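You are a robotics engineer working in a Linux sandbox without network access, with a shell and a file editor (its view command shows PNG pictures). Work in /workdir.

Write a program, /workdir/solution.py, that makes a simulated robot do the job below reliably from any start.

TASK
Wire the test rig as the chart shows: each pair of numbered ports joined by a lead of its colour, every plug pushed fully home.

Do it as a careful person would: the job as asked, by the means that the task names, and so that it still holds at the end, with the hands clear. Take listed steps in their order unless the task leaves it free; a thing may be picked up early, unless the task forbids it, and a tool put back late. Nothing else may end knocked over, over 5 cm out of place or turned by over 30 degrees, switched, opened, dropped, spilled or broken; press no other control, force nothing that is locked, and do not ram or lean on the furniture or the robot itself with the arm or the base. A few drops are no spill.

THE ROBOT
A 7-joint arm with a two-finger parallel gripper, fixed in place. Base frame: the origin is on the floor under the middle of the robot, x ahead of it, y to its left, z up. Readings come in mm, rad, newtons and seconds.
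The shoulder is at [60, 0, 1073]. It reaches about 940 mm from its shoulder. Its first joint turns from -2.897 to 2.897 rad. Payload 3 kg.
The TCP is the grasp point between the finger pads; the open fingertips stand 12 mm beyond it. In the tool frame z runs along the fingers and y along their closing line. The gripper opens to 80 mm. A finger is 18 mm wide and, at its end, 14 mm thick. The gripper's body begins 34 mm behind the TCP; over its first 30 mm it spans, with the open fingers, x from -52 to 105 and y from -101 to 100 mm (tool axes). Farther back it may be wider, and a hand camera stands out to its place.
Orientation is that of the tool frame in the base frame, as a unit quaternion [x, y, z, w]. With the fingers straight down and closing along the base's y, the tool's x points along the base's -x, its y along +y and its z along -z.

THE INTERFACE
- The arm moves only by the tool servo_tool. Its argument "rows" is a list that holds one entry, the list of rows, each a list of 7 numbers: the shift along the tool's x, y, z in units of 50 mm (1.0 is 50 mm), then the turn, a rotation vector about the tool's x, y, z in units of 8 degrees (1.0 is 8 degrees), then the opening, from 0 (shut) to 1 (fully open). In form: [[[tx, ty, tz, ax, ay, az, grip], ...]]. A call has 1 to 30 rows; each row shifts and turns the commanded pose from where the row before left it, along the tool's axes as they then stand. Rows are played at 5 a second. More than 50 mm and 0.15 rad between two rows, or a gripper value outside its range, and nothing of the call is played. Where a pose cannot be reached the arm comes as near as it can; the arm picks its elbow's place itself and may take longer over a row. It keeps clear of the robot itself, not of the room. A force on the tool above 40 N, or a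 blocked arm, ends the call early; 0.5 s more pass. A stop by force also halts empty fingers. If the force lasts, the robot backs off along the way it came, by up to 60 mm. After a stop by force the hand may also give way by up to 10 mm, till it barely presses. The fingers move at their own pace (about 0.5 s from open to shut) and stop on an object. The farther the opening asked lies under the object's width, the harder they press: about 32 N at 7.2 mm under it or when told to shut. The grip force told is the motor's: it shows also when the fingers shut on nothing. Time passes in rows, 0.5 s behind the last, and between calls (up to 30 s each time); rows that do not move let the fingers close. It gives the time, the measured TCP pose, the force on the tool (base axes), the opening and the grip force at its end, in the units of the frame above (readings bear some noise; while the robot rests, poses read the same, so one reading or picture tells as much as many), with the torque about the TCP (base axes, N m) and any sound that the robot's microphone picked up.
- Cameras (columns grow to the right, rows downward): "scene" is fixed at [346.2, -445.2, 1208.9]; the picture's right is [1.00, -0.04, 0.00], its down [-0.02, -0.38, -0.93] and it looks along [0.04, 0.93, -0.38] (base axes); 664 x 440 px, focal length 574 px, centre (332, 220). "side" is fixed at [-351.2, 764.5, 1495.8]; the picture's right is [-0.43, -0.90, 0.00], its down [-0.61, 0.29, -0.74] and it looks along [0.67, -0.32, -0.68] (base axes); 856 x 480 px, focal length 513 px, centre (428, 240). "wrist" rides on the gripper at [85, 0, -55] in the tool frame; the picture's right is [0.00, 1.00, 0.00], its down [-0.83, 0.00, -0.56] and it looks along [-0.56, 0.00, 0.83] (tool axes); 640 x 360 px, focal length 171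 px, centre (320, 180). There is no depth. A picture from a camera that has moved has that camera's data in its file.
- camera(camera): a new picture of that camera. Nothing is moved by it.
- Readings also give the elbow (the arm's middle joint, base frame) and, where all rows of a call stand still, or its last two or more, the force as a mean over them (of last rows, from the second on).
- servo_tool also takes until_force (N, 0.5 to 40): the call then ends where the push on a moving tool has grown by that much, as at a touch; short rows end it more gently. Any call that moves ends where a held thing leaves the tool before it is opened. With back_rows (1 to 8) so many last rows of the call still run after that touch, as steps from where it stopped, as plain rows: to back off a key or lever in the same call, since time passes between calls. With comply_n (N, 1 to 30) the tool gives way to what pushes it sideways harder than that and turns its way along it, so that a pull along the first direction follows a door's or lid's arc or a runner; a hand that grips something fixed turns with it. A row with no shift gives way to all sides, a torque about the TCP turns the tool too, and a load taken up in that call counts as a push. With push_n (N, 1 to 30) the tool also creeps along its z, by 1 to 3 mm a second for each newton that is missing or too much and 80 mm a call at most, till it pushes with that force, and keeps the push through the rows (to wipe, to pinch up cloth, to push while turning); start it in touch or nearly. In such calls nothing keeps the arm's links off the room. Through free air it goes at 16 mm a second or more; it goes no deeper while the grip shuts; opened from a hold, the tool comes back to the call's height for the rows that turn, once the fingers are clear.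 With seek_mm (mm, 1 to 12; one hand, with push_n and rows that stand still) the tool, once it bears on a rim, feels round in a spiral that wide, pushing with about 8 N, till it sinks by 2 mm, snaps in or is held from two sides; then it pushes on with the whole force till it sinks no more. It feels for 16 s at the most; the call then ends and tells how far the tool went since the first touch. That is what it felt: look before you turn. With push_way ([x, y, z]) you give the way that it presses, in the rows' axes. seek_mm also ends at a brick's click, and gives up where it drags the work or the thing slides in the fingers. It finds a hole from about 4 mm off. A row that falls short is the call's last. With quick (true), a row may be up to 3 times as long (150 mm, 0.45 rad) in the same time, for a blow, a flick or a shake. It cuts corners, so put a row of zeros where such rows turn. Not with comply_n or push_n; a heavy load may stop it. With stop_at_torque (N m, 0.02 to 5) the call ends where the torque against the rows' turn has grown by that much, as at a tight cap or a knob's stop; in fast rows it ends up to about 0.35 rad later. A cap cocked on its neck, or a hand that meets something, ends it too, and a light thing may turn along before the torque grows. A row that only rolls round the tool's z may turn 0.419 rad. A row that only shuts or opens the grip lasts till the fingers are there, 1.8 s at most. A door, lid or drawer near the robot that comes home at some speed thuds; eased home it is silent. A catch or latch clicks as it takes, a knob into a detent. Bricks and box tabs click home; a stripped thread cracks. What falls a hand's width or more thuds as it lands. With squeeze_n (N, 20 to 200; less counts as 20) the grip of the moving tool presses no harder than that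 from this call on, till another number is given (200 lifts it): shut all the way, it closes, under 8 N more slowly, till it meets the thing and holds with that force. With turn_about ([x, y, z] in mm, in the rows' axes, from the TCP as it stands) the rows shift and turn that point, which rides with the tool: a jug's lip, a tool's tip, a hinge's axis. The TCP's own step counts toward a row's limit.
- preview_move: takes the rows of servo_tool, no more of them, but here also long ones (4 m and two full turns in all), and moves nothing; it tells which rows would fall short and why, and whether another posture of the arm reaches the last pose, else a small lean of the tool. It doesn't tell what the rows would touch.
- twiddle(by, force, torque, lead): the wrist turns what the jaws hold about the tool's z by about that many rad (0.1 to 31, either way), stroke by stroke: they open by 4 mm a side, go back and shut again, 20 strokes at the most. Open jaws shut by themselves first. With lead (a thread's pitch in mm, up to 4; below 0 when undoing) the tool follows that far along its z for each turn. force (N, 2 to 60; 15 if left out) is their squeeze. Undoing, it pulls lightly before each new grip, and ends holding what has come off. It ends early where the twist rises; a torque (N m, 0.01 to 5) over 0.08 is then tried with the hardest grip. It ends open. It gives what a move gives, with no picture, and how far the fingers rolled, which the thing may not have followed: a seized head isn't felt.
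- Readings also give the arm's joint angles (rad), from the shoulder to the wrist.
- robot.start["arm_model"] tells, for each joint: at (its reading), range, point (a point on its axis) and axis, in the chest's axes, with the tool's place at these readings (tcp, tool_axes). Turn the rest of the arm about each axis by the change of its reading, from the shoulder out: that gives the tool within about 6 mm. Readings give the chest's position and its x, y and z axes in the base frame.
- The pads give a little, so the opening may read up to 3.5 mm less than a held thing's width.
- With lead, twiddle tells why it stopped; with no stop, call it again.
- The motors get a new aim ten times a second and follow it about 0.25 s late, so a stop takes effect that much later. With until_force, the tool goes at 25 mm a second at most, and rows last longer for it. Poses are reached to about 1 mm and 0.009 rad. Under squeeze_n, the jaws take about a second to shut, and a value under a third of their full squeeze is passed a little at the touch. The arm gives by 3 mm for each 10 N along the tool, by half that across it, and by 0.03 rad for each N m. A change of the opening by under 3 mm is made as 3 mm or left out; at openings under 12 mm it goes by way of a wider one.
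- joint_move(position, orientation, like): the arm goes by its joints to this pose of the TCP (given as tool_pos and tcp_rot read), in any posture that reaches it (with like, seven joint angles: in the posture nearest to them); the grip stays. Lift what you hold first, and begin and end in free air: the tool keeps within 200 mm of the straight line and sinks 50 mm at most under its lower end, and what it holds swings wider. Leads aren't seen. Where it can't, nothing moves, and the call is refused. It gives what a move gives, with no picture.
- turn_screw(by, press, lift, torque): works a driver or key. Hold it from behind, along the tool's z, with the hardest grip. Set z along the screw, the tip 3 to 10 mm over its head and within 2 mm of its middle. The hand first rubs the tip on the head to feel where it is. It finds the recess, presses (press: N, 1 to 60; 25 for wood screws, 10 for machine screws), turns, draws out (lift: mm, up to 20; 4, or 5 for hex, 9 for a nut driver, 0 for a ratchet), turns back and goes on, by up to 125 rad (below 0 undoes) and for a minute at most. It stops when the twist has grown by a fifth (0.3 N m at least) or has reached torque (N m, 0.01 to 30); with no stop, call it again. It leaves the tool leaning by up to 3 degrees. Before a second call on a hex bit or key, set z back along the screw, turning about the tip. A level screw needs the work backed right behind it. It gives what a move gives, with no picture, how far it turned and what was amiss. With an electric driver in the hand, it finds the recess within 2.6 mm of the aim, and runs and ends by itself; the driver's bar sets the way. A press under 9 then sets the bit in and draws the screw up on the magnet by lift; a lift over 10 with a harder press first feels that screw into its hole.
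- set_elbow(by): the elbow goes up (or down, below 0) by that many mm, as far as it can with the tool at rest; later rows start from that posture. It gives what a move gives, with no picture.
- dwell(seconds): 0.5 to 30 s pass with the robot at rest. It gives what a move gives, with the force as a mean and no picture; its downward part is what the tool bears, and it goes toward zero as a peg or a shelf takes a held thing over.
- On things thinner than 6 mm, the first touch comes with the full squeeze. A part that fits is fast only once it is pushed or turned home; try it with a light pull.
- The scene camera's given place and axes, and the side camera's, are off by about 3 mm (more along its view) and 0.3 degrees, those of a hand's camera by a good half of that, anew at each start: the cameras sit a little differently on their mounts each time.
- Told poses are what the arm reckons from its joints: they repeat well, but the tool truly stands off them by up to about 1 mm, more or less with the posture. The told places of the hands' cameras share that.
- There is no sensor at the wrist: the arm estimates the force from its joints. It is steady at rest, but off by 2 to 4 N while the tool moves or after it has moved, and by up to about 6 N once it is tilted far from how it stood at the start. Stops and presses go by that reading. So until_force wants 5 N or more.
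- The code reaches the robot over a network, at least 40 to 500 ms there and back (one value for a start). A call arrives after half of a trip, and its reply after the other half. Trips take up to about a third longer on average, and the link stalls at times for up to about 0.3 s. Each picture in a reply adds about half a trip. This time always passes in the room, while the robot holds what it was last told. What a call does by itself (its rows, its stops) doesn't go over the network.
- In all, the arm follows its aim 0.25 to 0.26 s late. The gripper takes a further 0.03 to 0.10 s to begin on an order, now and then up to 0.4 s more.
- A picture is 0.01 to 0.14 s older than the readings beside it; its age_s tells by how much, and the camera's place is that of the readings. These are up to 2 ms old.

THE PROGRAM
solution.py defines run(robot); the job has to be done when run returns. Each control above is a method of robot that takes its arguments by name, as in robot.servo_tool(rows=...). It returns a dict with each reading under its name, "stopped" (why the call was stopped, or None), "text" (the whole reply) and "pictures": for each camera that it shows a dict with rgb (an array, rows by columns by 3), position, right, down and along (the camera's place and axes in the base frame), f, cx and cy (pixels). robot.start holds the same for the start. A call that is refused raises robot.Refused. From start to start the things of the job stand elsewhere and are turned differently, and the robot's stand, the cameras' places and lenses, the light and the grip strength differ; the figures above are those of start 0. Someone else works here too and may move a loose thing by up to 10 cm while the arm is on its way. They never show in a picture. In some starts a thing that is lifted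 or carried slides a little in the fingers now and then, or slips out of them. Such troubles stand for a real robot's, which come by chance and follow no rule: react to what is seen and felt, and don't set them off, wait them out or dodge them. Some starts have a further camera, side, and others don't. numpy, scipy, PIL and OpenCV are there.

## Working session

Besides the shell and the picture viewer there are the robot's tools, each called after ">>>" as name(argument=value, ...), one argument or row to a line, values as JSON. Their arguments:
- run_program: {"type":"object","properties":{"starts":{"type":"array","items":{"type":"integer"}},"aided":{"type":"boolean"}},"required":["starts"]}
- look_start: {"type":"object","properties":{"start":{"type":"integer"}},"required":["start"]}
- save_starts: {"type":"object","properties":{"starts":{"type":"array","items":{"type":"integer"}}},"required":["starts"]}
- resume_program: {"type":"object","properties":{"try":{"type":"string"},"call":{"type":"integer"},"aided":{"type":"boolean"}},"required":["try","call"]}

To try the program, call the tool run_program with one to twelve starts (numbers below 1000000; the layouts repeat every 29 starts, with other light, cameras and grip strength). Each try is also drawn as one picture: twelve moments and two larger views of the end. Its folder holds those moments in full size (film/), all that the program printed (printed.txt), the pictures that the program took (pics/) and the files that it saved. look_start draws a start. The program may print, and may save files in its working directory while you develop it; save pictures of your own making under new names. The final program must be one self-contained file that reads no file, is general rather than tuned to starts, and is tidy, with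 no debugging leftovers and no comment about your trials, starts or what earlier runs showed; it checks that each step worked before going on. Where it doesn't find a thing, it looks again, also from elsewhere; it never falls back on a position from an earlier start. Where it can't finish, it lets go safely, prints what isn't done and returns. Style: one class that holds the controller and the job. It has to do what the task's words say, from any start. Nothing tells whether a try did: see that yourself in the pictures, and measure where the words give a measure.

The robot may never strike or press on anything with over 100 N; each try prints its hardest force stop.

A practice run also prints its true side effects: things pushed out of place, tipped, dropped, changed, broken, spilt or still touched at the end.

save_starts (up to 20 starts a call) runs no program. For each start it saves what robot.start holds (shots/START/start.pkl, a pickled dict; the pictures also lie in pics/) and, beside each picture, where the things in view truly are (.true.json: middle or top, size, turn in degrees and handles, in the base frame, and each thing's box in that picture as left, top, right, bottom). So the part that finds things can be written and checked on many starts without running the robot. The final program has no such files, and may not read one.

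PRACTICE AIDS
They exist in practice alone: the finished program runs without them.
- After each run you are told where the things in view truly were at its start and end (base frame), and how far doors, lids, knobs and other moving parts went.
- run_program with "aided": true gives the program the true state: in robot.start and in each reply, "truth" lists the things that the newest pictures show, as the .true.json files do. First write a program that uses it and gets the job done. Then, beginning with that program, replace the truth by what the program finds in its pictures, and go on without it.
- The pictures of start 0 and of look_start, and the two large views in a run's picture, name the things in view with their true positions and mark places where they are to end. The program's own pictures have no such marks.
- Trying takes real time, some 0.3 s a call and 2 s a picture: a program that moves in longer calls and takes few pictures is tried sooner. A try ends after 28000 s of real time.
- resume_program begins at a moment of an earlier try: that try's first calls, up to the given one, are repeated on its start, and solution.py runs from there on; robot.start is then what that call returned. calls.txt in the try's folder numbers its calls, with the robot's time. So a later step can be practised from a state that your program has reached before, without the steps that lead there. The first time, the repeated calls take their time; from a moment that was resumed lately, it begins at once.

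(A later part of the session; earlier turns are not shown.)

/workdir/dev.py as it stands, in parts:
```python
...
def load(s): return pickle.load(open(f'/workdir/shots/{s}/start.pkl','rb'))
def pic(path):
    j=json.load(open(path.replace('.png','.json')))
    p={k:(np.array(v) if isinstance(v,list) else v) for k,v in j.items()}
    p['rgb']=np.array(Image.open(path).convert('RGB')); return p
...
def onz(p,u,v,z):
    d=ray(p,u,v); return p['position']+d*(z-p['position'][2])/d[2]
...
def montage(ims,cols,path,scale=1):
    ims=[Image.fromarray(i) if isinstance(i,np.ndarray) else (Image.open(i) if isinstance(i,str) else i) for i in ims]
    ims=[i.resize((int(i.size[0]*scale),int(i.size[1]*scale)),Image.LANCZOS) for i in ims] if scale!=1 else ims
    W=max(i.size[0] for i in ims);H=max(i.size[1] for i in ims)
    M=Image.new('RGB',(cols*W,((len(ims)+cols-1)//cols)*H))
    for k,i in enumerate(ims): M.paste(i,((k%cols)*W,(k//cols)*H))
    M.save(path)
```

View /workdir/v/a.png

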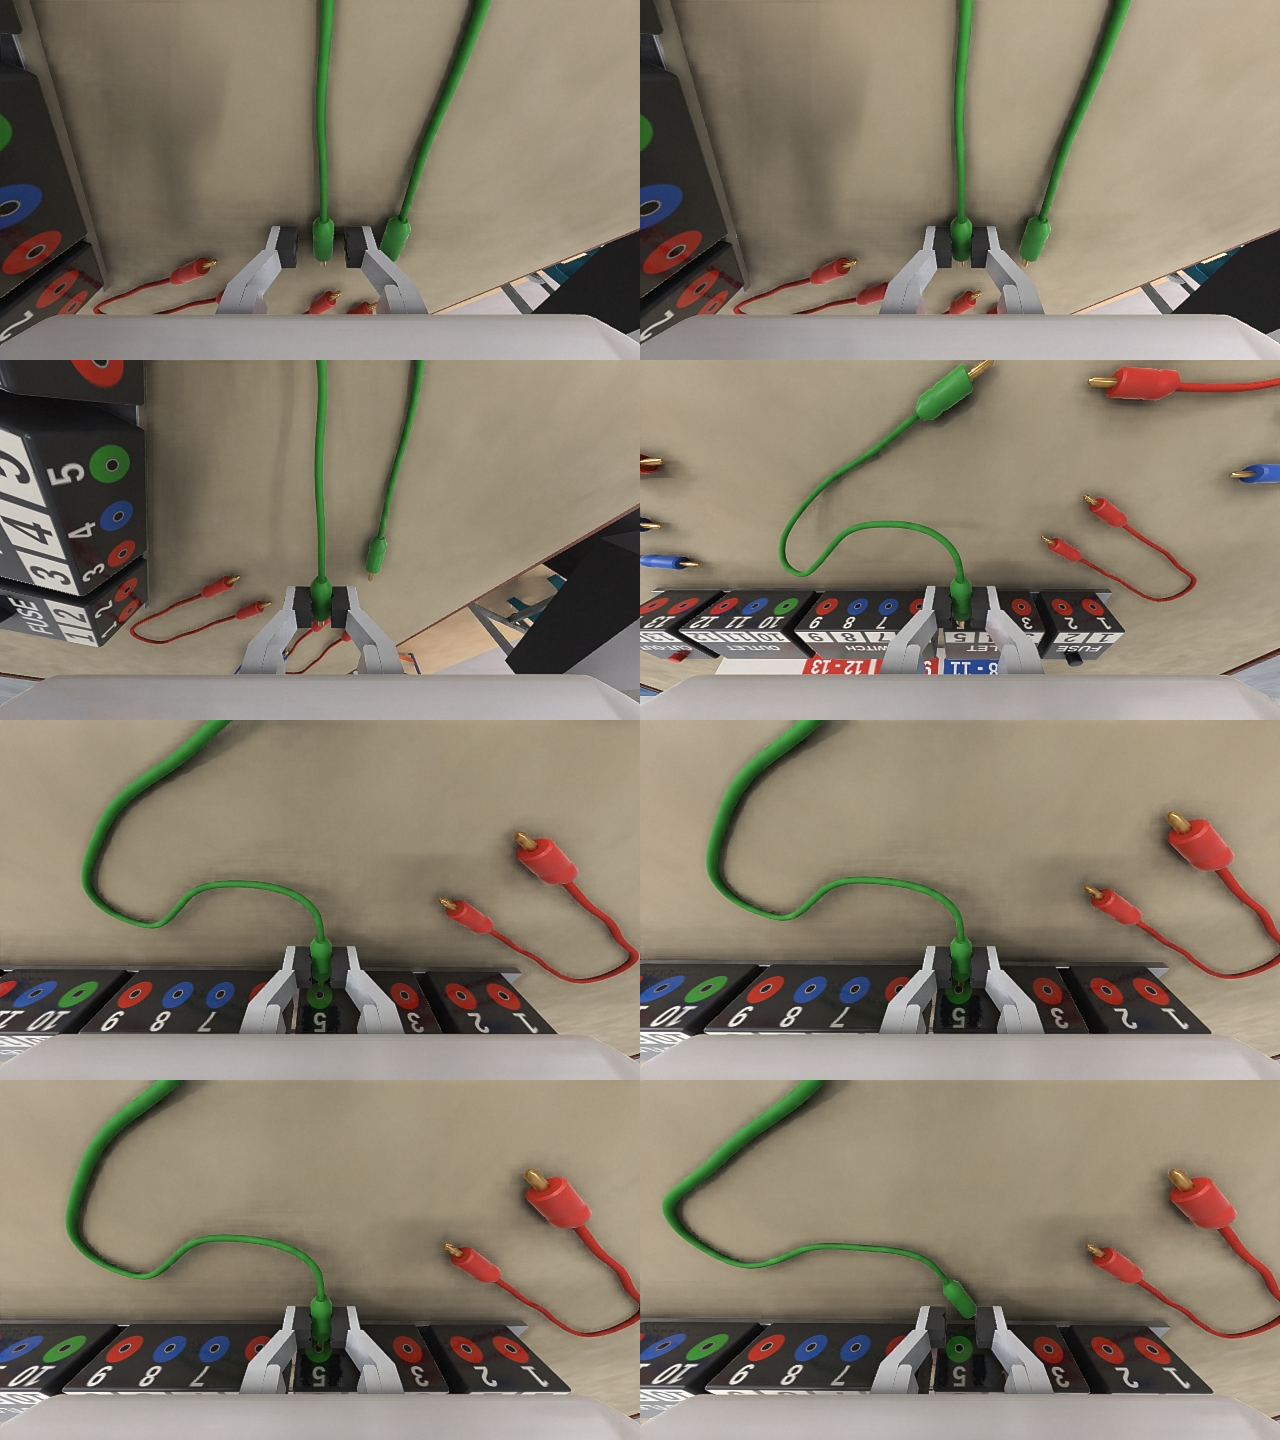

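View /workdir/v/b.png

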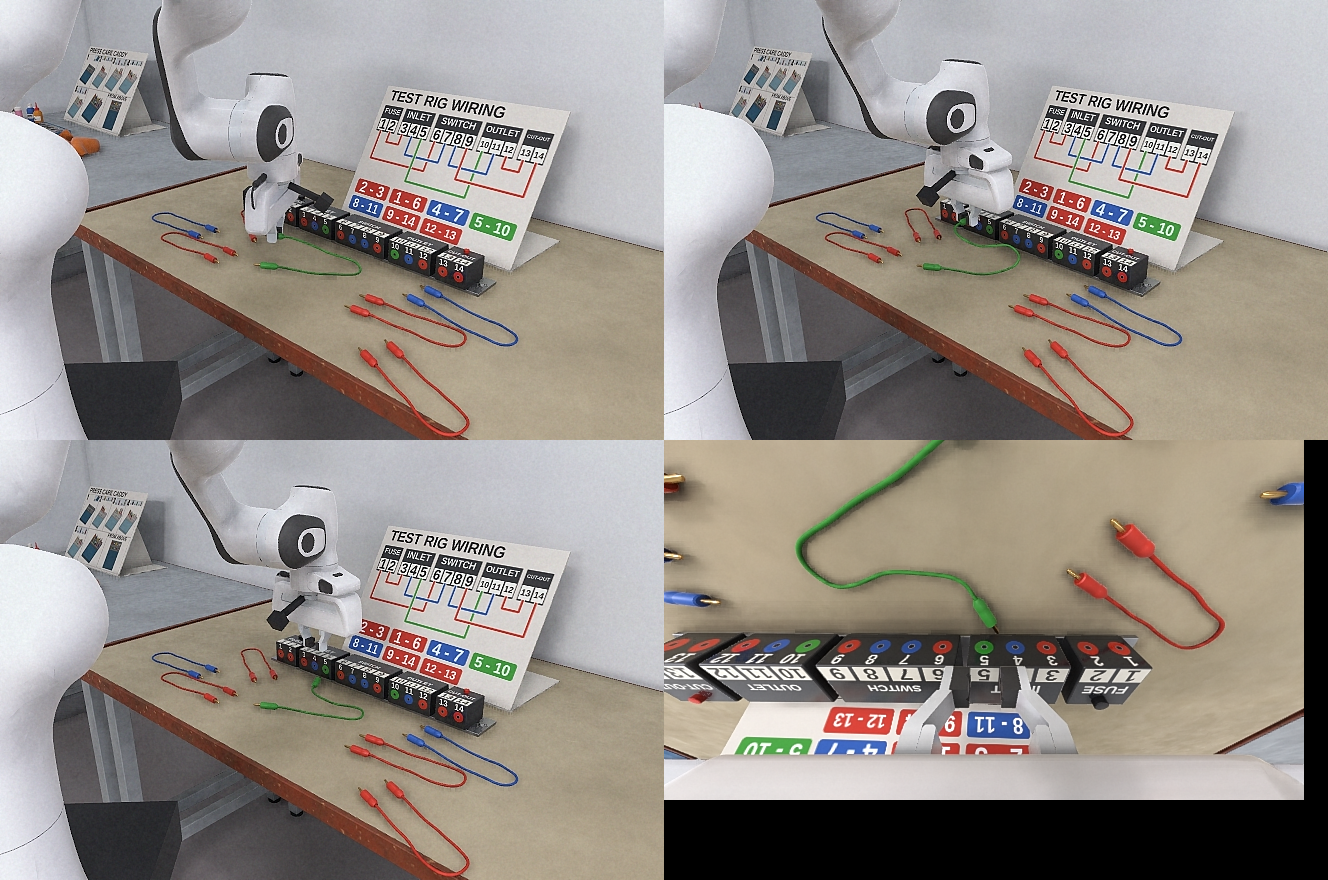

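```bash
cd /workdir; python3 -c "
from dev import *
f=sorted(glob.glob('runs/003_start0/pics/*wrist.png'))
montage([Image.open(x).crop((295,205,345,295)) for x in f[3:10]],4,'v/a.png',7)"
```

```text
(no output)
```

View /workdir/v/a.png

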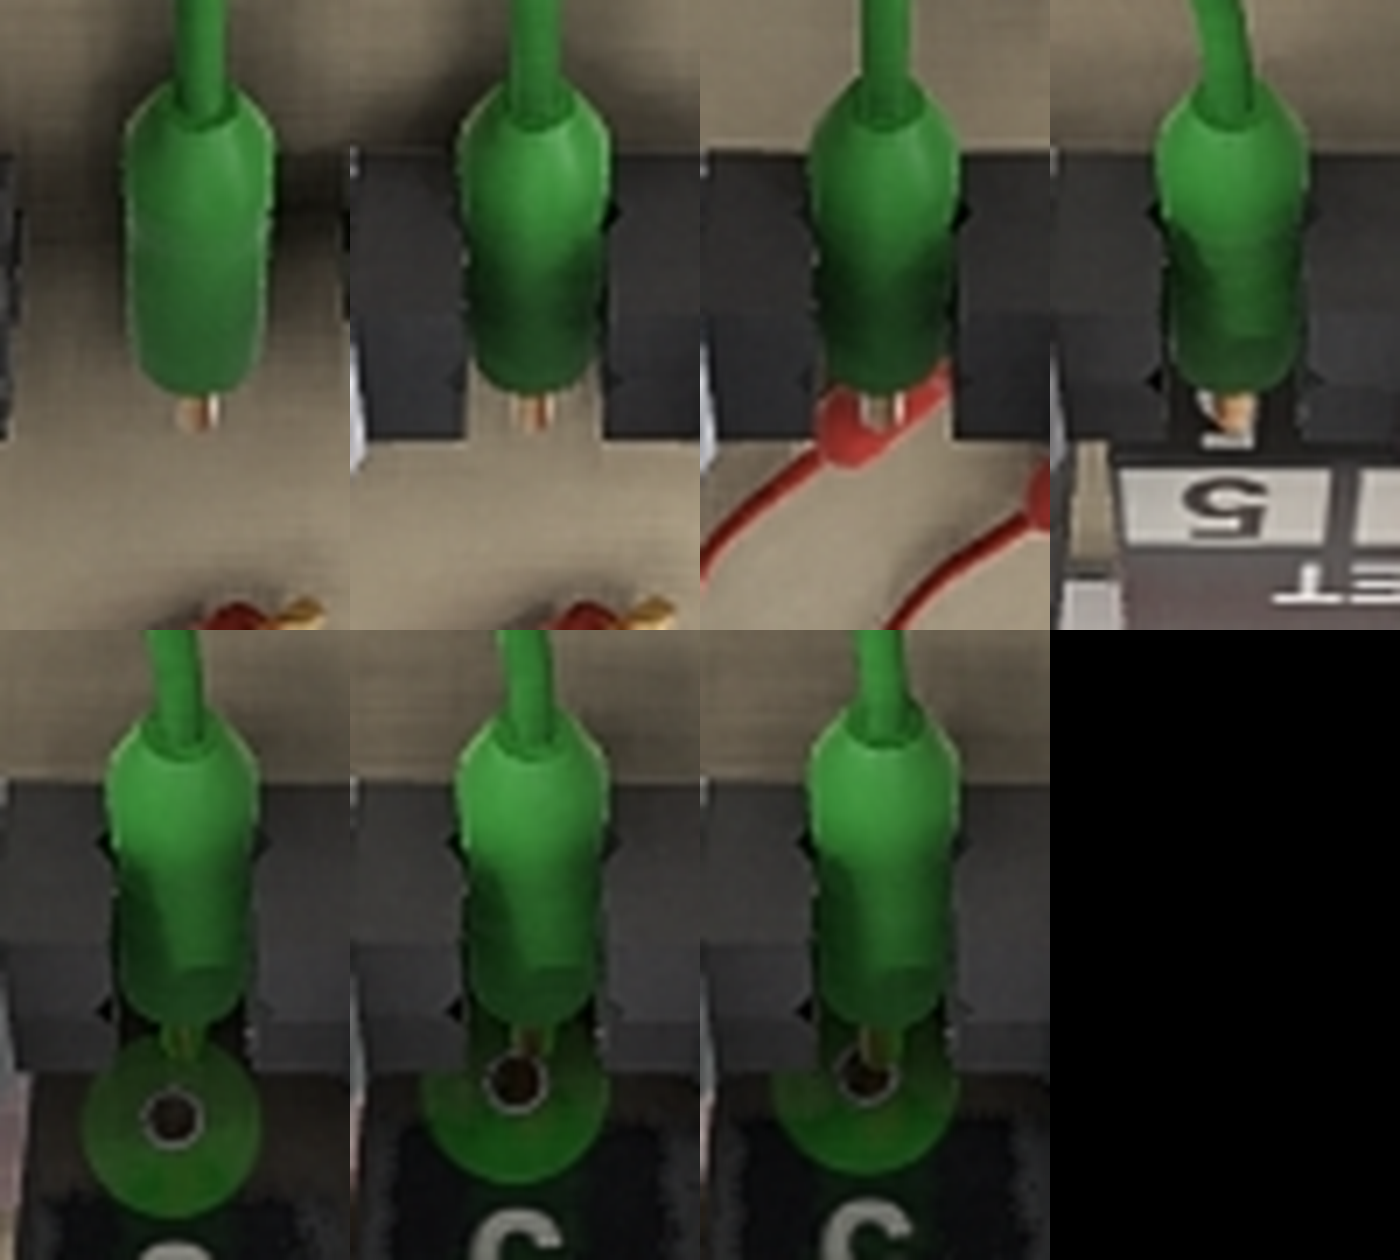

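```bash
cd /workdir; cat > base.py <<'E'
import numpy as np, time
from scipy.spatial.transform import Rotation as Rot
Z=np.array([0,0,1.])
def frame(yaw,pitch=0.0):
    R=Rot.from_euler('z',yaw).as_matrix()@np.diag([-1.,1,-1])
    return R@Rot.from_euler('y',pitch).as_matrix()
class B:
    def __init__(s,robot):
        s.r=robot; s.take(robot.start); s.grip=s.last['opening']/80
        s.grip=min(1,s.grip); s.sync()
    def sync(s): s.cp=s.p.copy(); s.cR=s.R.copy()
    def take(s,o):
        s.last=o; s.p=np.array(o['tool_pos'],float); s.R=Rot.from_quat(o['tcp_rot']).as_matrix(); return o
    def rows(s,p,R,grip,step=40,turn=0.14):
        rv=Rot.from_matrix(s.cR.T@R).as_rotvec(); d=np.array(p,float)-s.cp
        n=int(max(1,np.ceil(np.linalg.norm(d)/step),np.ceil(np.linalg.norm(rv)/turn)))
        out=[];Rc=s.cR.copy();dR=Rot.from_rotvec(rv/n).as_matrix()
        for i in range(n):
            out.append([*(Rc.T@d/n/50),*(np.degrees(rv/n)/8),grip]);Rc=Rc@dR
        return [[float(x) for x in r] for r in out]
    def go(s,p=None,R=None,grip=None,step=40,quiet=False,**k):
        if R is None:R=s.cR
        if p is None:p=s.cp
        if grip is not None:s.grip=grip
        rows=s.rows(p,R,s.grip,step)
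        for i in range(0,len(rows),30):
            o=s.take(s.r.servo_tool(rows=[rows[i:i+30]],**k))
            if o['stopped']:break
        s.cp=np.array(p,float);s.cR=R
        if o['stopped'] or 'push_n' in k: s.cp=s.p.copy()
        if not quiet:print('go',np.round(p,1),'->',o['tool_pos'],'rot err',np.round(np.degrees(Rot.from_matrix(s.R.T@R).as_rotvec()),2),o['t'],o['force'],o['opening'],(o['stopped'] or '')[:20])
        return o
    def cam(s,c='wrist'):
        o=s.r.camera(camera=c); return o['pictures'][c]
E
cat base.py > solution.py; cat >> solution.py <<'E'
def run(robot):
    b=B(robot)
    a=np.array([281.6,696.,763]);e=np.array([586.1,392.7,763]);u=(e-a)/np.linalg.norm(e-a);n=np.array([-u[1],u[0],0]);yaw=np.arctan2(n[1],n[0])
    off=np.cumsum([0,30,40,30,30,40,30,30,30,40,30,30,40,30.])
    y1=np.radians(164);d=np.array([np.cos(y1),np.sin(y1),0]);c=np.array([275,532,746.])
    g=c-d*5+Z*7.5
    b.go(g+Z*100,frame(np.radians(90)))
    b.go(g+Z*60,frame(y1),grip=.35)
    b.go(g,frame(y1),step=10)
    o=b.go(grip=0);h=b.p[2]-746
    b.go(b.cp+Z*40,step=10)
    port=a+u*(off[4]+1.5)+Z*h
    F=np.stack([n,u,Z],1)
    b.go(port-n*60+Z*47,frame(yaw),step=10)
    for dy,dz in [(0,0),(.7,0),(-.7,0),(1.4,0),(-1.4,0),(2,0),(-2,0),(0,1),(0,-1),(0,2),(0,-2),(0,0)]:
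        q=port+u*dy+Z*dz
        b.go(q-n*33,step=10,quiet=True);p0=(b.p-port)@F
        o=b.go(q-n*20,step=2,until_force=7,quiet=True);print(dy,dz,p0.round(1),((b.p-port)@F).round(1),(np.array(o['force'])@F).round(1),o['t'],(o['stopped'] or '')[:20])
    b.cam()
    for dy,dz in [(2,0),(0,-2.5),(-2,2)]:
        q=port+u*dy+Z*dz
        b.go(b.cp-n*18,step=3);b.cam()
        b.go(q-n*31,step=10,quiet=True)
        o=b.take(robot.servo_tool(rows=[[[0,0,0,0,0,0,0]]*5],push_n=28,seek_mm=4,push_way=[-1,0,0]));b.sync()
        print(dy,dz,((b.p-port)@F).round(1),(np.array(o['force'])@F).round(1),o['t'],o['text'].split('\n')[-1]);b.cam()
    o=b.go(grip=.23);print(o['text']);b.cam()
    b.go(b.p+Z*60,frame(yaw),step=10);b.cam();b.cam('scene');b.cam('side')
E
```

```text
(no output)
```

>>> run_program(
  starts=[0],
)

```text
start 0: the program ran to its end; ended at 81 s after 52 calls; force stops 0; side effects: none; picture: runs/004_start0/film.png
truly, at the start (base frame, mm): red lead middle [105.0, 606.0, 743.0]; red plug middle [163.0, 523.0, 746.0], turned 118.0 degrees; red plug middle [194.0, 551.0, 746.0], turned 122.0 degrees; red lead middle [506.0, 284.0, 743.0]; red plug middle [414.0, 330.0, 746.0], turned 100.0 degrees; red plug middle [440.0, 363.0, 746.0], turned 110.0 degrees; blue lead middle [56.0, 720.0, 743.0]; blue plug middle [114.0, 636.0, 746.0], turned 162.0 degrees; blue plug middle [143.0, 666.0, 746.0], turned 153.0 degrees; green lead middle [366.0, 485.0, 743.0]; green plug middle [263.0, 491.0, 746.0], turned -158.0 degrees; green plug middle [275.0, 532.0, 746.0], turned 149.0 degrees; blue lead middle [586.0, 293.0, 743.0]; blue plug middle [507.0, 359.0, 746.0], turned 157.0 degrees; blue plug middle [540.0, 385.0, 746.0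], turned 143.0 degrees; red lead middle [225.0, 719.0, 743.0]
truly, at the end (base frame, mm): red lead middle [105.0, 606.0, 743.0]; red plug middle [163.0, 523.0, 746.0], turned 118.0 degrees; red plug middle [194.0, 551.0, 746.0], turned 122.0 degrees; red lead middle [506.0, 284.0, 743.0]; red plug middle [414.0, 330.0, 746.0], turned 100.0 degrees; red plug middle [440.0, 363.0, 746.0], turned 110.0 degrees; blue lead middle [56.0, 720.0, 743.0]; blue plug middle [114.0, 636.0, 746.0], turned 162.0 degrees; blue plug middle [143.0, 666.0, 746.0], turned 153.0 degrees; green lead middle [369.0, 494.0, 748.0]; green plug middle [263.0, 490.0, 746.0], turned 72.0 degrees; green plug middle [368.0, 599.0, 766.0], turned 156.0 degrees; blue lead middle [586.0, 293.0, 743.0]; blue plug middle [507.0, 359.0, 746.0], turned 157.0 degrees; blue plug middle [540.0, 385.0, 746.0], turned 143.0 degrees; red lead middle [225.0, 719.0, 743.0]
0 0 [-32.7   0.5  -0.2] [-26.3   0.1  -1.1] [ 0.2 -0.4  0.5] 16.7 stopped in row 6: th
0.7 0 [-32.9   0.5   1.1] [-26.5   0.3   0.6] [ 0.1 -0.5  0.3] 19.2 stopped in row 6: th
-0.7 0 [-32.7  -0.7   0.5] [-26.6  -0.5  -0.6] [-0.1 -1.  -0.4] 21.8 stopped in row 6: th
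1.4 0 [-32.6   1.1   0.8] [-26.5   1.3   0.4] [-0.   0.1 -0.9] 24.4 stopped in row 6: th
-1.4 0 [-32.5  -0.7   0.7] [-26.3  -1.5   0. ] [-0.5 -0.5 -0.8] 26.8 stopped in row 6: th
2 0 [-32.7   2.3   0.6] [-26.3   2.1  -0.6] [-0.3 -1.1 -1. ] 29.4 stopped in row 7: th
-2 0 [-32.6  -1.9   1.7] [-26.1  -1.9   0.8] [-0.4  0.6 -1.4] 32.0 stopped in row 6: th
0 1 [-32.9   0.    1.1] [-26.3   0.4   0.1] [-1.1 -0.6 -1.6] 34.6 stopped in row 7: th
0 -1 [-32.8  -0.7   0.5] [-26.4  -0.2  -0.9] [-0.6 -1.1 -1.6] 37.2 stopped in row 6: th
0 2 [-32.5  -0.6   3.2] [-21.   -0.9   2.8] [-4.  -2.8 -2.3] 39.9 
0 -2 [-32.7  -0.3  -0.2] [-26.4  -0.1  -1.1] [-1.  -1.1 -0.6] 42.6 stopped in row 6: th
0 0 [-32.8  -0.6   0. ] [-26.4  -0.2  -0.4] [-0.8 -2.1 -1.1] 45.3 stopped in row 7: th
go [343.3 571.9 770.8] -> [344.1, 571.9, 771.6] rot err [ 0.32  0.13 -0.08] 47.2 [0.4, 1.3, -0.8] 10.8 
2 0 [-12.1  -0.9   3. ] [-0.9 -1.8  0.3] 53.8 stopped in row 5: it sank and bears again, or is held from two sides; the commanded pose is now the measured one
go [352.9 582.4 774.2] -> [353.6, 582.5, 774.3] rot err [ 0.04 -0.11  0.  ] 55.7 [-0.4, 0.4, 0.6] 10.8 
0 -2.5 [-11.5  -0.9   3.2] [-0.6 -1.1 -1.3] 68.8 stopped in row 5: it sank and bears again, or is held from two sides; the commanded pose is now the measured one
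go [353.3 582.9 774.4] -> [353.9, 583.3, 774.6] rot err [ 0.04 -0.11  0.  ] 70.6 [-0.7, 0.7, -2.2] 10.8 
-2 2 [-11.2  -0.8   3.4] [-3.9 -1.4 -2.7] 77.2 stopped in row 5: it sank and bears again, or is held from two sides; the commanded pose is now the measured one
go [366.3 595.8 774.6] -> [366.3, 595.8, 774.6] rot err [-0.11 -0.04 -0.  ] 78.6 [-1.8, -1.2, -2.2] 18.9 
t: 78.6
tool_pos: [366.3, 595.8, 774.6]
tcp_rot: [-0.386, 0.922, -0.011, -0.027]
force: [-1.8, -1.2, -2.2]
mean force: [-2.02, -1.27, -2.26]
ft_torque: [-0.03, -0.47, 0.19]
opening: 18.9
grasp_force: 0.1
joint angles: [1.251, 0.822, -0.18, 1.639, 0.222, 0.754, 0.168]
elbow: [164.0, 268.0, 1228.1]
joints allow a turn about the tool's z of: [2.269, -4.363]
chest position: [-0.1, 0.1, 1073.0]
chest axes: [[1.0, 0.0, 0.0], [0.0, 1.0, 0.0], [0.0, 0.0, 1.0]]
go [366.3 595.8 834.6] -> [366.5, 595.3, 833.7] rot err [ 0.03 -0.36 -0.19] 80.4 [-0.9, -0.1, -0.1] 18.9
```

```bash
cd /workdir; cat runs/004_start0/printed.txt; python3 -c "
from dev import *
f=sorted(glob.glob('runs/004_start0/pics/*wrist.png'))
montage([Image.open(x).crop((290,205,350,295)) for x in f[1:]],5,'v/a.png',5)"
```

```text
go [279.8 530.6 853.5] -> [279.9, 530.8, 853.6] rot err [ 0.16 -0.    0.  ] 3.0 [-0.7, 0.1, -0.2] 80.1 
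go [279.8 530.6 813.5] -> [279.8, 530.6, 813.0] rot err [-0.11  0.02  0.02] 5.5 [0.1, -0.2, -0.6] 28.5 
go [279.8 530.6 753.5] -> [279.7, 531.3, 754.3] rot err [-0.11  0.02  0.02] 7.3 [0.3, 0.0, -1.1] 28.5 
go [279.8 530.6 753.5] -> [279.5, 531.0, 754.2] rot err [-0.11  0.02  0.02] 8.2 [0.1, 0.1, -0.1] 10.8 
go [279.8 530.6 793.5] -> [279.1, 530.6, 793.8] rot err [-0.11  0.02  0.02] 9.6 [-0.9, 0.1, -1.1] 10.8 
go [332.4 560.7 818.2] -> [333.1, 561.2, 818.2] rot err [0.   0.   0.43] 13.1 [0.5, 0.0, -0.2] 10.8 
0 0 [-32.7   0.5  -0.2] [-26.3   0.1  -1.1] [ 0.2 -0.4  0.5] 16.7 stopped in row 6: th
0.7 0 [-32.9   0.5   1.1] [-26.5   0.3   0.6] [ 0.1 -0.5  0.3] 19.2 stopped in row 6: th
-0.7 0 [-32.7  -0.7   0.5] [-26.6  -0.5  -0.6] [-0.1 -1.  -0.4] 21.8 stopped in row 6: th
1.4 0 [-32.6   1.1   0.8] [-26.5   1.3   0.4] [-0.   0.1 -0.9] 24.4 stopped in row 6: th
-1.4 0 [-32.5  -0.7   0.7] [-26.3  -1.5   0. ] [-0.5 -0.5 -0.8] 26.8 stopped in row 6: th
2 0 [-32.7   2.3   0.6] [-26.3   2.1  -0.6] [-0.3 -1.1 -1. ] 29.4 stopped in row 7: th
-2 0 [-32.6  -1.9   1.7] [-26.1  -1.9   0.8] [-0.4  0.6 -1.4] 32.0 stopped in row 6: th
0 1 [-32.9   0.    1.1] [-26.3   0.4   0.1] [-1.1 -0.6 -1.6] 34.6 stopped in row 7: th
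0 -1 [-32.8  -0.7   0.5] [-26.4  -0.2  -0.9] [-0.6 -1.1 -1.6] 37.2 stopped in row 6: th
0 2 [-32.5  -0.6   3.2] [-21.   -0.9   2.8] [-4.  -2.8 -2.3] 39.9 
0 -2 [-32.7  -0.3  -0.2] [-26.4  -0.1  -1.1] [-1.  -1.1 -0.6] 42.6 stopped in row 6: th
0 0 [-32.8  -0.6   0. ] [-26.4  -0.2  -0.4] [-0.8 -2.1 -1.1] 45.3 stopped in row 7: th
go [343.3 571.9 770.8] -> [344.1, 571.9, 771.6] rot err [ 0.32  0.13 -0.08] 47.2 [0.4, 1.3, -0.8] 10.8 
2 0 [-12.1  -0.9   3. ] [-0.9 -1.8  0.3] 53.8 stopped in row 5: it sank and bears again, or is held from two sides; the commanded pose is now the measured one
go [352.9 582.4 774.2] -> [353.6, 582.5, 774.3] rot err [ 0.04 -0.11  0.  ] 55.7 [-0.4, 0.4, 0.6] 10.8 
0 -2.5 [-11.5  -0.9   3.2] [-0.6 -1.1 -1.3] 68.8 stopped in row 5: it sank and bears again, or is held from two sides; the commanded pose is now the measured one
go [353.3 582.9 774.4] -> [353.9, 583.3, 774.6] rot err [ 0.04 -0.11  0.  ] 70.6 [-0.7, 0.7, -2.2] 10.8 
-2 2 [-11.2  -0.8   3.4] [-3.9 -1.4 -2.7] 77.2 stopped in row 5: it sank and bears again, or is held from two sides; the commanded pose is now the measured one
go [366.3 595.8 774.6] -> [366.3, 595.8, 774.6] rot err [-0.11 -0.04 -0.  ] 78.6 [-1.8, -1.2, -2.2] 18.9 
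t: 78.6
tool_pos: [366.3, 595.8, 774.6]
tcp_rot: [-0.386, 0.922, -0.011, -0.027]
force: [-1.8, -1.2, -2.2]
mean force: [-2.02, -1.27, -2.26]
ft_torque: [-0.03, -0.47, 0.19]
opening: 18.9
grasp_force: 0.1
joint angles: [1.251, 0.822, -0.18, 1.639, 0.222, 0.754, 0.168]
elbow: [164.0, 268.0, 1228.1]
joints allow a turn about the tool's z of: [2.269, -4.363]
chest position: [-0.1, 0.1, 1073.0]
chest axes: [[1.0, 0.0, 0.0], [0.0, 1.0, 0.0], [0.0, 0.0, 1.0]]
go [366.3 595.8 834.6] -> [366.5, 595.3, 833.7] rot err [ 0.03 -0.36 -0.19] 80.4 [-0.9, -0.1, -0.1] 18.9 
```

View /workdir/v/a.png

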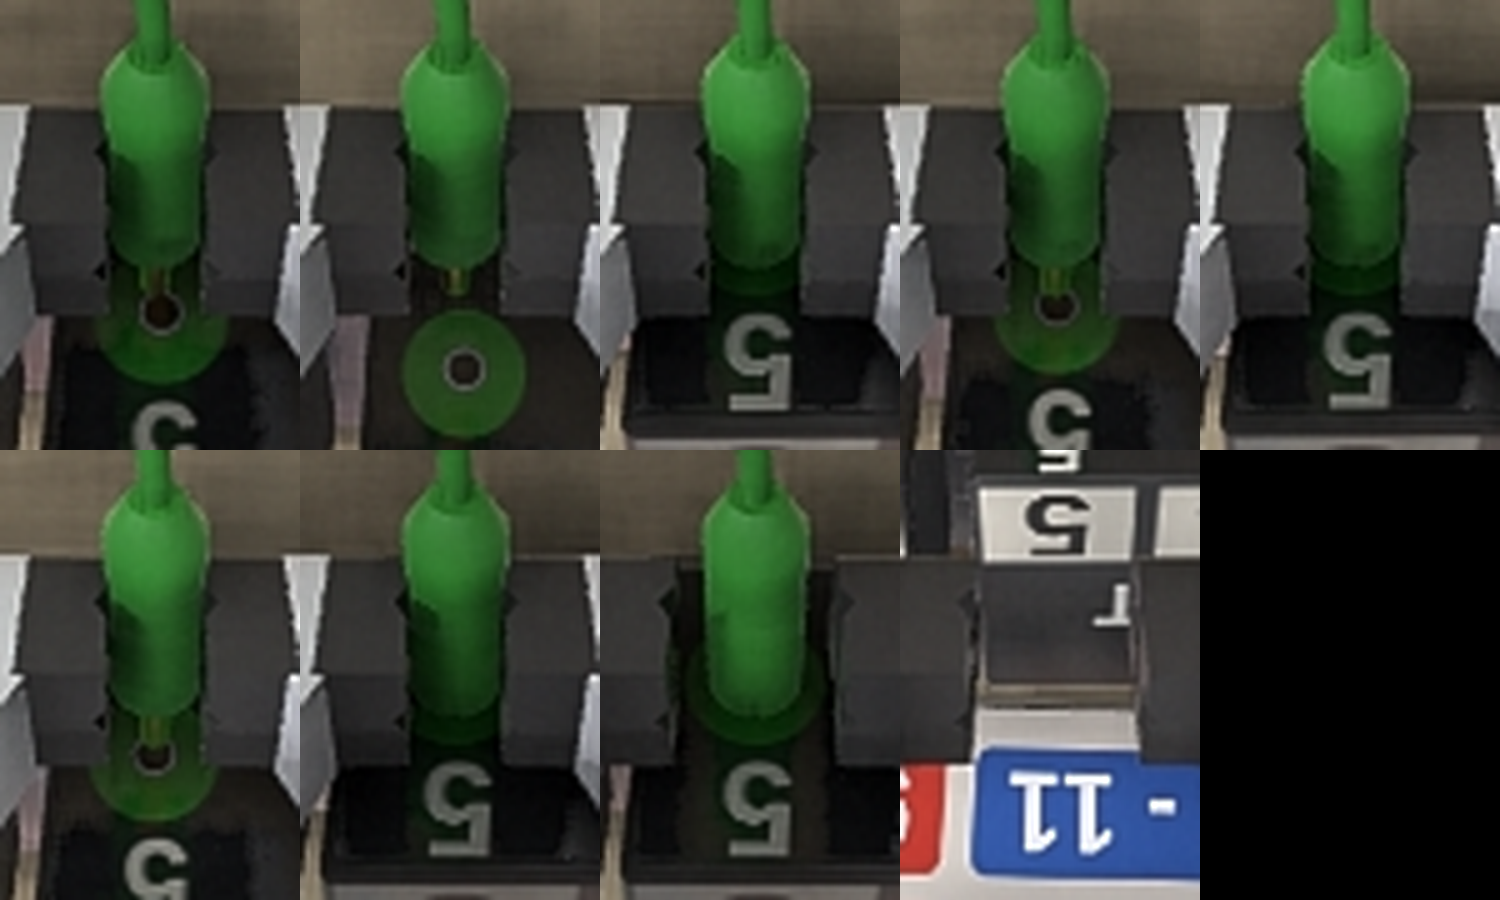

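```bash
cd /workdir; python3 -c "
from dev import *
tops=[]
for i in range(20):
    d=load(i);p=d['pictures']['scene']
    c=onz(p,p['cx'],p['cy'],800)
    T={}
    for f in glob.glob(f'shots/{i}/pics/*.true.json'):
        for t in json.load(open(f))['things']: T[(t['name'],tuple(t['centre']))]=t
    pl=np.array([k[1] for k in T if 'green plug' in k[0]]).mean(0)
    print(i,p['position'],c.round(),'brg',round(np.degrees(np.arctan2(c[1],c[0]))),'r',round(np.hypot(*c[:2])),'green',round(np.degrees(np.arctan2(pl[1],pl[0]))),round(np.hypot(*pl[:2])),d['pictures']['side']['position'],[t['top_z'] for t in T.values() if 'lead' in t['name']])
"
```

```text
0 [ 346.2 -445.2 1208.9] [389. 560. 800.] brg 55 r 682 green 62 578 [-351.2  764.5 1495.8] [746.0, 746.0, 746.0, 746.0, 746.0, 746.0]
1 [-884.7  575.9 1353.1] [440. 339. 800.] brg 38 r 556 green 53 582 [ 518.2 -332.5 1530.7] [746.0, 746.0, 746.0, 746.0, 746.0, 746.0]
2 [-495.3  637.5 1202.2] [541. 381. 800.] brg 35 r 661 green 50 518 [ 483.1 -508.8 1870. ] [749.0, 746.0, 746.0, 746.0, 746.0, 746.0]
3 [   62.2 -1070.6  1247.1] [549. 250. 800.] brg 25 r 603 green 11 515 [  38.   909.8 1160.5] [746.0, 746.0, 746.0, 746.0, 746.0, 746.0]
4 [-571.   582.1 1278. ] [415. 417. 800.] brg 45 r 589 green 69 507 [-485.1  544.8 1943.3] [746.0, 746.0, 746.0, 746.0, 746.0, 746.0]
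5 [ 585.7 -566.2 1256.7] [371. 289. 800.] brg 38 r 471 green 37 498 [-171.5  695.  1643.5] [746.0, 746.0, 746.0, 746.0, 746.0, 746.0]
6 [ 490.8 -438.4 1104.5] [380. 652. 800.] brg 60 r 755 green 61 544 [-526.   655.4 1121.8] [752.0, 746.0, 753.0, 746.0, 746.0, 756.0]
7 [-482.9  911.  1156.1] [380. 366. 800.] brg 44 r 528 green 61 557 [ 538.7 -372.4 1862. ] [746.0, 746.0, 746.0, 746.0, 746.0, 747.0]
8 [  27.2  988.7 1103.3] [604.  80. 800.] brg 8 r 609 green 24 466 [ 207.5  637.8 1722. ] [746.0, 746.0, 746.0, 746.0, 746.0, 746.0]
9 [-503.3 -569.4 1089.2] [ 500. -210.  800.] brg -23 r 542 green -25 434 [ 725.1  560.4 1245.3] [746.0, 746.0, 746.0, 746.0, 746.0, 746.0]
10 [ 450.3 -560.  1176.9] [351. 483. 800.] brg 54 r 597 green 51 519 [-542.1  537.6 1205.6] [746.0, 746.0, 746.0, 746.0, 746.0, 746.0]
11 [-479.8  700.4 1071. ] [562. 462. 800.] brg 39 r 727 green 54 656 [ 506.5 -246.  1606.6] [746.0, 746.0, 746.0, 746.0, 746.0, 746.0]
12 [-595.6  587.8 1162.4] [473. 457. 800.] brg 44 r 658 green 53 515 [-548.2  860.6 1827.7] [746.0, 746.0, 746.0, 746.0, 746.0, 746.0]
13 [-619.9  710.5 1112. ] [413. 412. 800.] brg 45 r 584 green 49 469 [-952.   687.6 2091.6] [746.0, 746.0, 748.0, 746.0, 746.0, 746.0]
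14 [ 176.1  945.5 1194.2] [580. -47. 800.] brg -5 r 582 green 5 520 [ 170.3  553.9 1688.7] [746.0, 751.0, 746.0, 746.0, 746.0, 746.0]
15 [-441.6  753.1 1115.6] [566. 302. 800.] brg 28 r 641 green 55 501 [-679.5  545.  1628.8] [746.0, 746.0, 746.0, 746.0, 748.0, 746.0]
16 [-585.3  759.4 1133.2] [557. 493. 800.] brg 41 r 744 green 52 594 [-179.9  744.2 1724.1] [746.0, 746.0, 746.0, 746.0, 746.0, 746.0]
17 [ -29.   845.5 1098.2] [593. -75. 800.] brg -7 r 598 green 10 439 [-193.5  875.3 1678.1] [746.0, 746.0, 746.0, 746.0, 746.0, 746.0]
18 [-533.9  591.9 1236.6] [362. 403. 800.] brg 48 r 542 green 57 421 [ 729.2 -220.6 1457.7] [746.0, 746.0, 746.0, 746.0, 746.0, 746.0]
19 [-578.   520.5 1189.5] [490. 336. 800.] brg 34 r 594 green 43 436 [ 634.3 -251.6 1560. ] [746.0, 746.0, 750.0, 746.0, 746.0, 746.0]
```

```bash
cd /workdir; cat > p1.py <<'E'
"""Wire the test rig: read the chart, then plug each lead into its pair of ports."""
import cv2
import numpy as np
from scipy import ndimage as ndi
from scipy.optimize import least_squares
from scipy.spatial.transform import Rotation

COLOURS = ("red", "green", "blue")
UP = np.array([0.0, 0.0, 1.0])

# The rig (mm): port centres along its face, from its middle, port 1 first.
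PORTS = np.cumsum([0, 30, 40, 30, 30, 40, 30, 30, 30, 40, 30, 30, 40, 30.0]) - 215
PORT_HEIGHT = 26.0
RING_RADIUS = 8.5
USUAL_BENCH_Z = 740.0


def heading(yaw):
    return np.array([np.cos(yaw), np.sin(yaw), 0.0])


def wrap(angle):
    return (angle + np.pi) % (2 * np.pi) - np.pi


def tool_axes(yaw, pitch=0.0):
    """Fingers down, the hand camera looking toward yaw; pitch > 0 tips its view down."""
    return (Rotation.from_euler("z", yaw).as_matrix() @ np.diag([-1.0, 1.0, -1.0])
            @ Rotation.from_euler("y", pitch).as_matrix())


def project(view, points):
    """Pixel (column, row) of points; pixel centres lie at whole numbers."""
    local = (np.asarray(points, float) - view["origin"]) @ view["axes"]
    return local[..., :2] / np.maximum(local[..., 2:], 1.0) * view["f"] + view["centre"]


def rays(view, pixels):
    flat = (np.asarray(pixels, float) - view["centre"]) / view["f"]
    return np.concatenate([flat, np.ones_like(flat[..., :1])], -1) @ view["axes"].T


def on_level(view, pixels, z):
    way = rays(view, pixels)
    return view["origin"] + way * (z - view["origin"][2]) / np.minimum(way[..., 2:], -1e-3)


def sample(image, pixels):
    return ndi.map_coordinates(image, [pixels[..., 1], pixels[..., 0]], order=1, mode="constant")


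def colour_maps(rgb):
    """How purely red, green and blue each pixel is: about 0 for grey, 0.5 for a lead."""
    r, g, b = np.moveaxis(rgb.astype(np.float32), -1, 0)
    level = np.maximum(np.maximum(r, g), b) + 12
    return np.stack([r - np.maximum(g, b), g - np.maximum(r, b), b - np.maximum(r, g)]) / level


def find_rings(view):
    """Round coloured patches on a dark ground: rows of (column, row, colour, area)."""
    light = view["rgb"].max(-1).astype(float)
    dark = 0.62 * np.percentile(light, 60)
    found = []
    for colour, purity in enumerate(view["colour"]):
        labels, _ = ndi.label(ndi.binary_fill_holes((purity > 0.2) & (purity * (light + 12) > 14)))
        for index, box in enumerate(ndi.find_objects(labels), 1):
            top, left = max(box[0].start - 3, 0), max(box[1].start - 3, 0)
            window = np.s_[top:box[0].stop + 3, left:box[1].stop + 3]
            patch = labels[window] == index
            if not 8 <= patch.sum() <= 1500:
                continue
            rows, cols = np.nonzero(patch)
            spread = np.linalg.eigvalsh(np.cov(cols, rows, bias=True) + np.eye(2) / 12)
            roundness = len(rows) / (4 * np.pi * np.sqrt(spread.prod()))
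            rim = ndi.binary_dilation(patch, iterations=3) & ~ndi.binary_dilation(patch)
            if roundness > 0.9 and spread[1] < 16 * spread[0] and np.median(light[window][rim]) < dark:
                found.append((left + cols.mean(), top + rows.mean(), colour, len(rows)))
    return np.array(found).reshape(-1, 4)


class Wiring:
    def __init__(self, robot):
        self.robot = robot
        self.mount = np.zeros(6)
        self.note(robot.start)
        self.aim, self.aim_axes = self.pos.copy(), self.axes.copy()
        self.yaw = float(np.arctan2(-self.axes[1, 0], -self.axes[0, 0]))
        self.pitch = 0.0
        self.opening = 80.0

    # ---------------------------------------------------------------- the arm

    def note(self, reply):
        self.reply = reply
        self.pos = np.array(reply["tool_pos"], float)
        self.axes = Rotation.from_quat(reply["tcp_rot"]).as_matrix()
        return reply

    def follow(self, poses, step=40.0, **options):
        """Go through poses (position, yaw, pitch); False if the arm was stopped on the way."""
        path, last = [], np.r_[self.aim, self.yaw, self.pitch]
        for position, yaw, pitch in poses:
            goal = np.r_[position, yaw, pitch]
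            count = max(np.linalg.norm(goal[:3] - last[:3]) / step,
                        np.linalg.norm(goal[3:] - last[3:]) / 0.13, 1)
            path += list(np.linspace(last, goal, int(np.ceil(count - 1e-6)) + 1)[1:])
            last = goal
        while path:
            part, path = path[:30], path[30:]
            rows, position, axes = [], self.aim, self.aim_axes
            for pose in part:
                new_axes = tool_axes(*pose[3:])
                turn = Rotation.from_matrix(axes.T @ new_axes).as_rotvec(degrees=True)
                rows.append([*(axes.T @ (pose[:3] - position) / 50), *(turn / 8), self.opening / 80])
                position, axes = pose[:3], new_axes
            self.note(self.robot.servo_tool(rows=[np.array(rows).tolist()], **options))
            self.aim, self.aim_axes = position.copy(), axes
            self.yaw, self.pitch = part[-1][3:]
            if self.reply["stopped"]:
                print("stopped", self.reply["stopped"])
                self.aim = self.pos.copy()
                return False
        return True

    def move(self, position, yaw=None, pitch=0.0, **options):
        return self.follow([(position, self.yaw if yaw is None else yaw, pitch)], **options)

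    # ------------------------------------------------------------- the camera

    def corrected(self, view, mount):
        """The view with the camera's mounting error (shift, turn; its own axes) taken out."""
        origin, axes = view["told"]
        return dict(view, origin=origin + axes @ mount[:3],
                    axes=axes @ Rotation.from_rotvec(mount[3:]).as_matrix())

    def view_of(self, picture):
        told = (np.array(picture["position"], float),
                np.column_stack([picture["right"], picture["down"], picture["along"]]))
        view = dict(rgb=picture["rgb"], colour=colour_maps(picture["rgb"]), f=picture["f"], told=told,
                    centre=np.array([picture["cx"], picture["cy"]]) - 0.5)
        return self.corrected(view, self.mount)

    def look(self):
        return self.view_of(self.robot.camera(camera="wrist")["pictures"]["wrist"])

    # ---------------------------------------------------------------- the rig

    def place_rig(self, rig):
        """rig: the middle of the row of ports (x, y, z) and the yaw that points into them."""
        self.rig = np.array(rig, float)
        self.facing = self.rig[3]
        self.inward = heading(self.facing)
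        self.along = heading(self.facing - np.pi / 2)
        self.bench = self.rig[2] - PORT_HEIGHT
        self.ports = self.rig[:3] + PORTS[:, None] * self.along

    def spot(self, along, out, height):
        """A place by the rig: along its face, out in front of it, above the bench."""
        return self.rig[:3] + along * self.along - out * self.inward + (height - PORT_HEIGHT) * UP

    def match_ports(self, view):
        """The rig's pose from one view in which the ports' spacing is recognised, or None."""
        level = USUAL_BENCH_Z + PORT_HEIGHT
        points = on_level(view, find_rings(view)[:, :2], level)[:, :2]
        points = points[np.linalg.norm(points, axis=1) < 1100] @ [1, 1j]
        eye = view["origin"][:2] @ [1, 1j]
        first, second = np.nonzero(PORTS[None] - PORTS[:, None] > 200)
        best, best_score = None, 9.5
        for a in points:
            for b in points:
                if ((b - a) * np.conj(a - eye)).imag >= 0:
                    continue
                unit = (b - a) / (PORTS[second] - PORTS[first])
                fits = np.abs(np.abs(unit) - 1) < 0.25
                if not fits.any():
                    continue
                unit, middle = unit[fits], (a - unit * PORTS[first])[fits]
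                miss = np.abs((middle[:, None] + unit[:, None] * PORTS)[..., None] - points).min(-1)
                score = np.maximum(1 - (miss / 6) ** 2, 0).sum(1)
                if score.max() > best_score:
                    best_score, best = score.max(), (middle[score.argmax()], unit[score.argmax()])
        if best is None:
            return None
        seen = np.array([best[0].real, best[0].imag, level])
        return np.r_[view["origin"] + (seen - view["origin"]) / abs(best[1]), np.angle(best[1] * 1j)]

    def find_rig(self):
        """Look round, first where the fixed camera points, till the row of ports shows."""
        scene = self.view_of(self.robot.start["pictures"]["scene"])
        target = on_level(scene, scene["centre"], USUAL_BENCH_Z + 60)
        first = np.arctan2(target[1], target[0])
        self.opening = 0.0
        for radius, height in ((390, 1000), (450, 1040), (330, 1000)):
            for turn in (0.1, -0.3, 0.5, -0.7, 0.9):
                bearing = np.clip(first + turn, -2.0, 2.0)
                self.move(radius * heading(bearing) + height * UP, bearing, -0.2)
                rig = self.match_ports(self.look())
                if rig is not None:
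                    self.place_rig(rig)
                    return True
        return False

    def ring_pixels(self, view):
        """Where the middles of the rings' outlines fall in the view."""
        angle = np.linspace(0, 2 * np.pi, 16, endpoint=False)[:, None]
        outline = project(view, self.ports[:, None]
                          + RING_RADIUS * (np.cos(angle) * self.along + np.sin(angle) * UP))
        after = np.roll(outline, -1, 1)
        area = outline[..., 0] * after[..., 1] - outline[..., 1] * after[..., 0]
        return ((outline + after) * area[..., None]).sum(1) / (3 * area.sum(1, keepdims=True) + 1e-9)

    def fit_rig(self, views):
        """Fit the rig's pose and the camera's mounting together; gives the rings matched."""
        rings = [find_rings(view) for view in views]
        for reach in (9.0, 4.0, 2.0):
            matches = []
            for view, found in zip(views, rings):
                view = self.corrected(view, self.mount)
                pixel_mm = (self.ports - view["origin"]) @ view["axes"][:, 2] / view["f"]
                miss = np.linalg.norm(self.ring_pixels(view)[:, None] - found[:, :2], axis=-1)
                seen = np.nonzero(miss.min(1, initial=99) * np.abs(pixel_mm) < reach)[0]
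                matches.append((seen, found[miss[seen].argmin(1)] if len(seen) else found[:0]))

            def misfit(x):
                self.place_rig(x[:4])
                errors = [(self.ring_pixels(self.corrected(view, x[4:]))[seen] - found[:, :2]).ravel()
                          for view, (seen, found) in zip(views, matches)]
                return np.concatenate(errors + [x[4:] / [2, 2, 3, 0.003, 0.003, 0.003]])

            fit = least_squares(misfit, np.r_[self.rig, self.mount], loss="soft_l1", f_scale=0.7, x_scale="jac")
            self.place_rig(fit.x[:4])
            self.mount = fit.x[4:]
        print("fit", fit.x.round(4), [len(m[0]) for m in matches], np.median(np.abs(fit.fun)))
        return matches
E
cat p1.py > solution.py; cat >> solution.py <<'E'

def run(robot):
    w=Wiring(robot)
    assert w.find_rig()
    print(w.rig)
    views=[]
    for k,(al,out,h,yaw,pitch) in enumerate([(0,100,200,0,-0.5),(0,40,220,0,-0.55),(0,130,70,0,-0.35),(-120,90,70,-0.7,0),(-60,20,110,0,0.35),(120,90,70,0.7,0),(60,70,70,0,0)]):
        w.move(w.spot(al,out,h),w.facing+yaw,pitch);views.append(w.look())
        print(w.reply['joint angles'])
        if k==0:w.fit_rig(views)
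    w.fit_rig(views)
    for al in (320,110,-110,-320):
        w.move(w.spot(al,80,130),w.facing,0.);w.look()
        print(w.reply['joint angles'],(w.pos-w.aim).round(1))
    w.move(w.spot(0,100,240),w.facing,0.3);w.look()
E
python3 -c "
from dev import *
import p1
w=p1.Wiring.__new__(p1.Wiring);w.mount=np.zeros(6)
vs=[w.view_of(pic(f)) for f in sorted(glob.glob('runs/002_start0/pics/*wrist.png'))]
for v in vs: print(len(p1.find_rings(v)),w.match_ports(v))
w.place_rig(w.match_ports(vs[2]));w.fit_rig(vs[1:8])
"
```

```text
12 [435.66085202 544.72679545 761.76718543   0.78417301]
14 [435.31376985 544.52371483 761.97216278   0.78494953]
14 [435.77334933 545.42515059 762.96152448   0.78624932]
12 [434.57096937 544.06180022 762.1709012    0.78578738]
16 [435.41096347 544.66282248 762.87897977   0.78634509]
14 [435.56396503 544.59657222 762.99769095   0.78518593]
12 [435.38899652 544.45467817 763.00780834   0.78504665]
8 None
9 None
13 [434.97463283 545.00065937 763.21671699   0.78523952]
10 [435.51179465 544.70590733 763.05438535   0.78601493]
7 None
8 None
9 None
fit [ 4.349936e+02  5.438359e+02  7.642072e+02  7.849000e-01 -1.230000e-02
  6.740000e-02 -1.708900e+00 -1.000000e-03 -8.000000e-04  6.000000e-04] [14, 14, 11, 13, 12, 11, 8] 0.10650413107046575
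```

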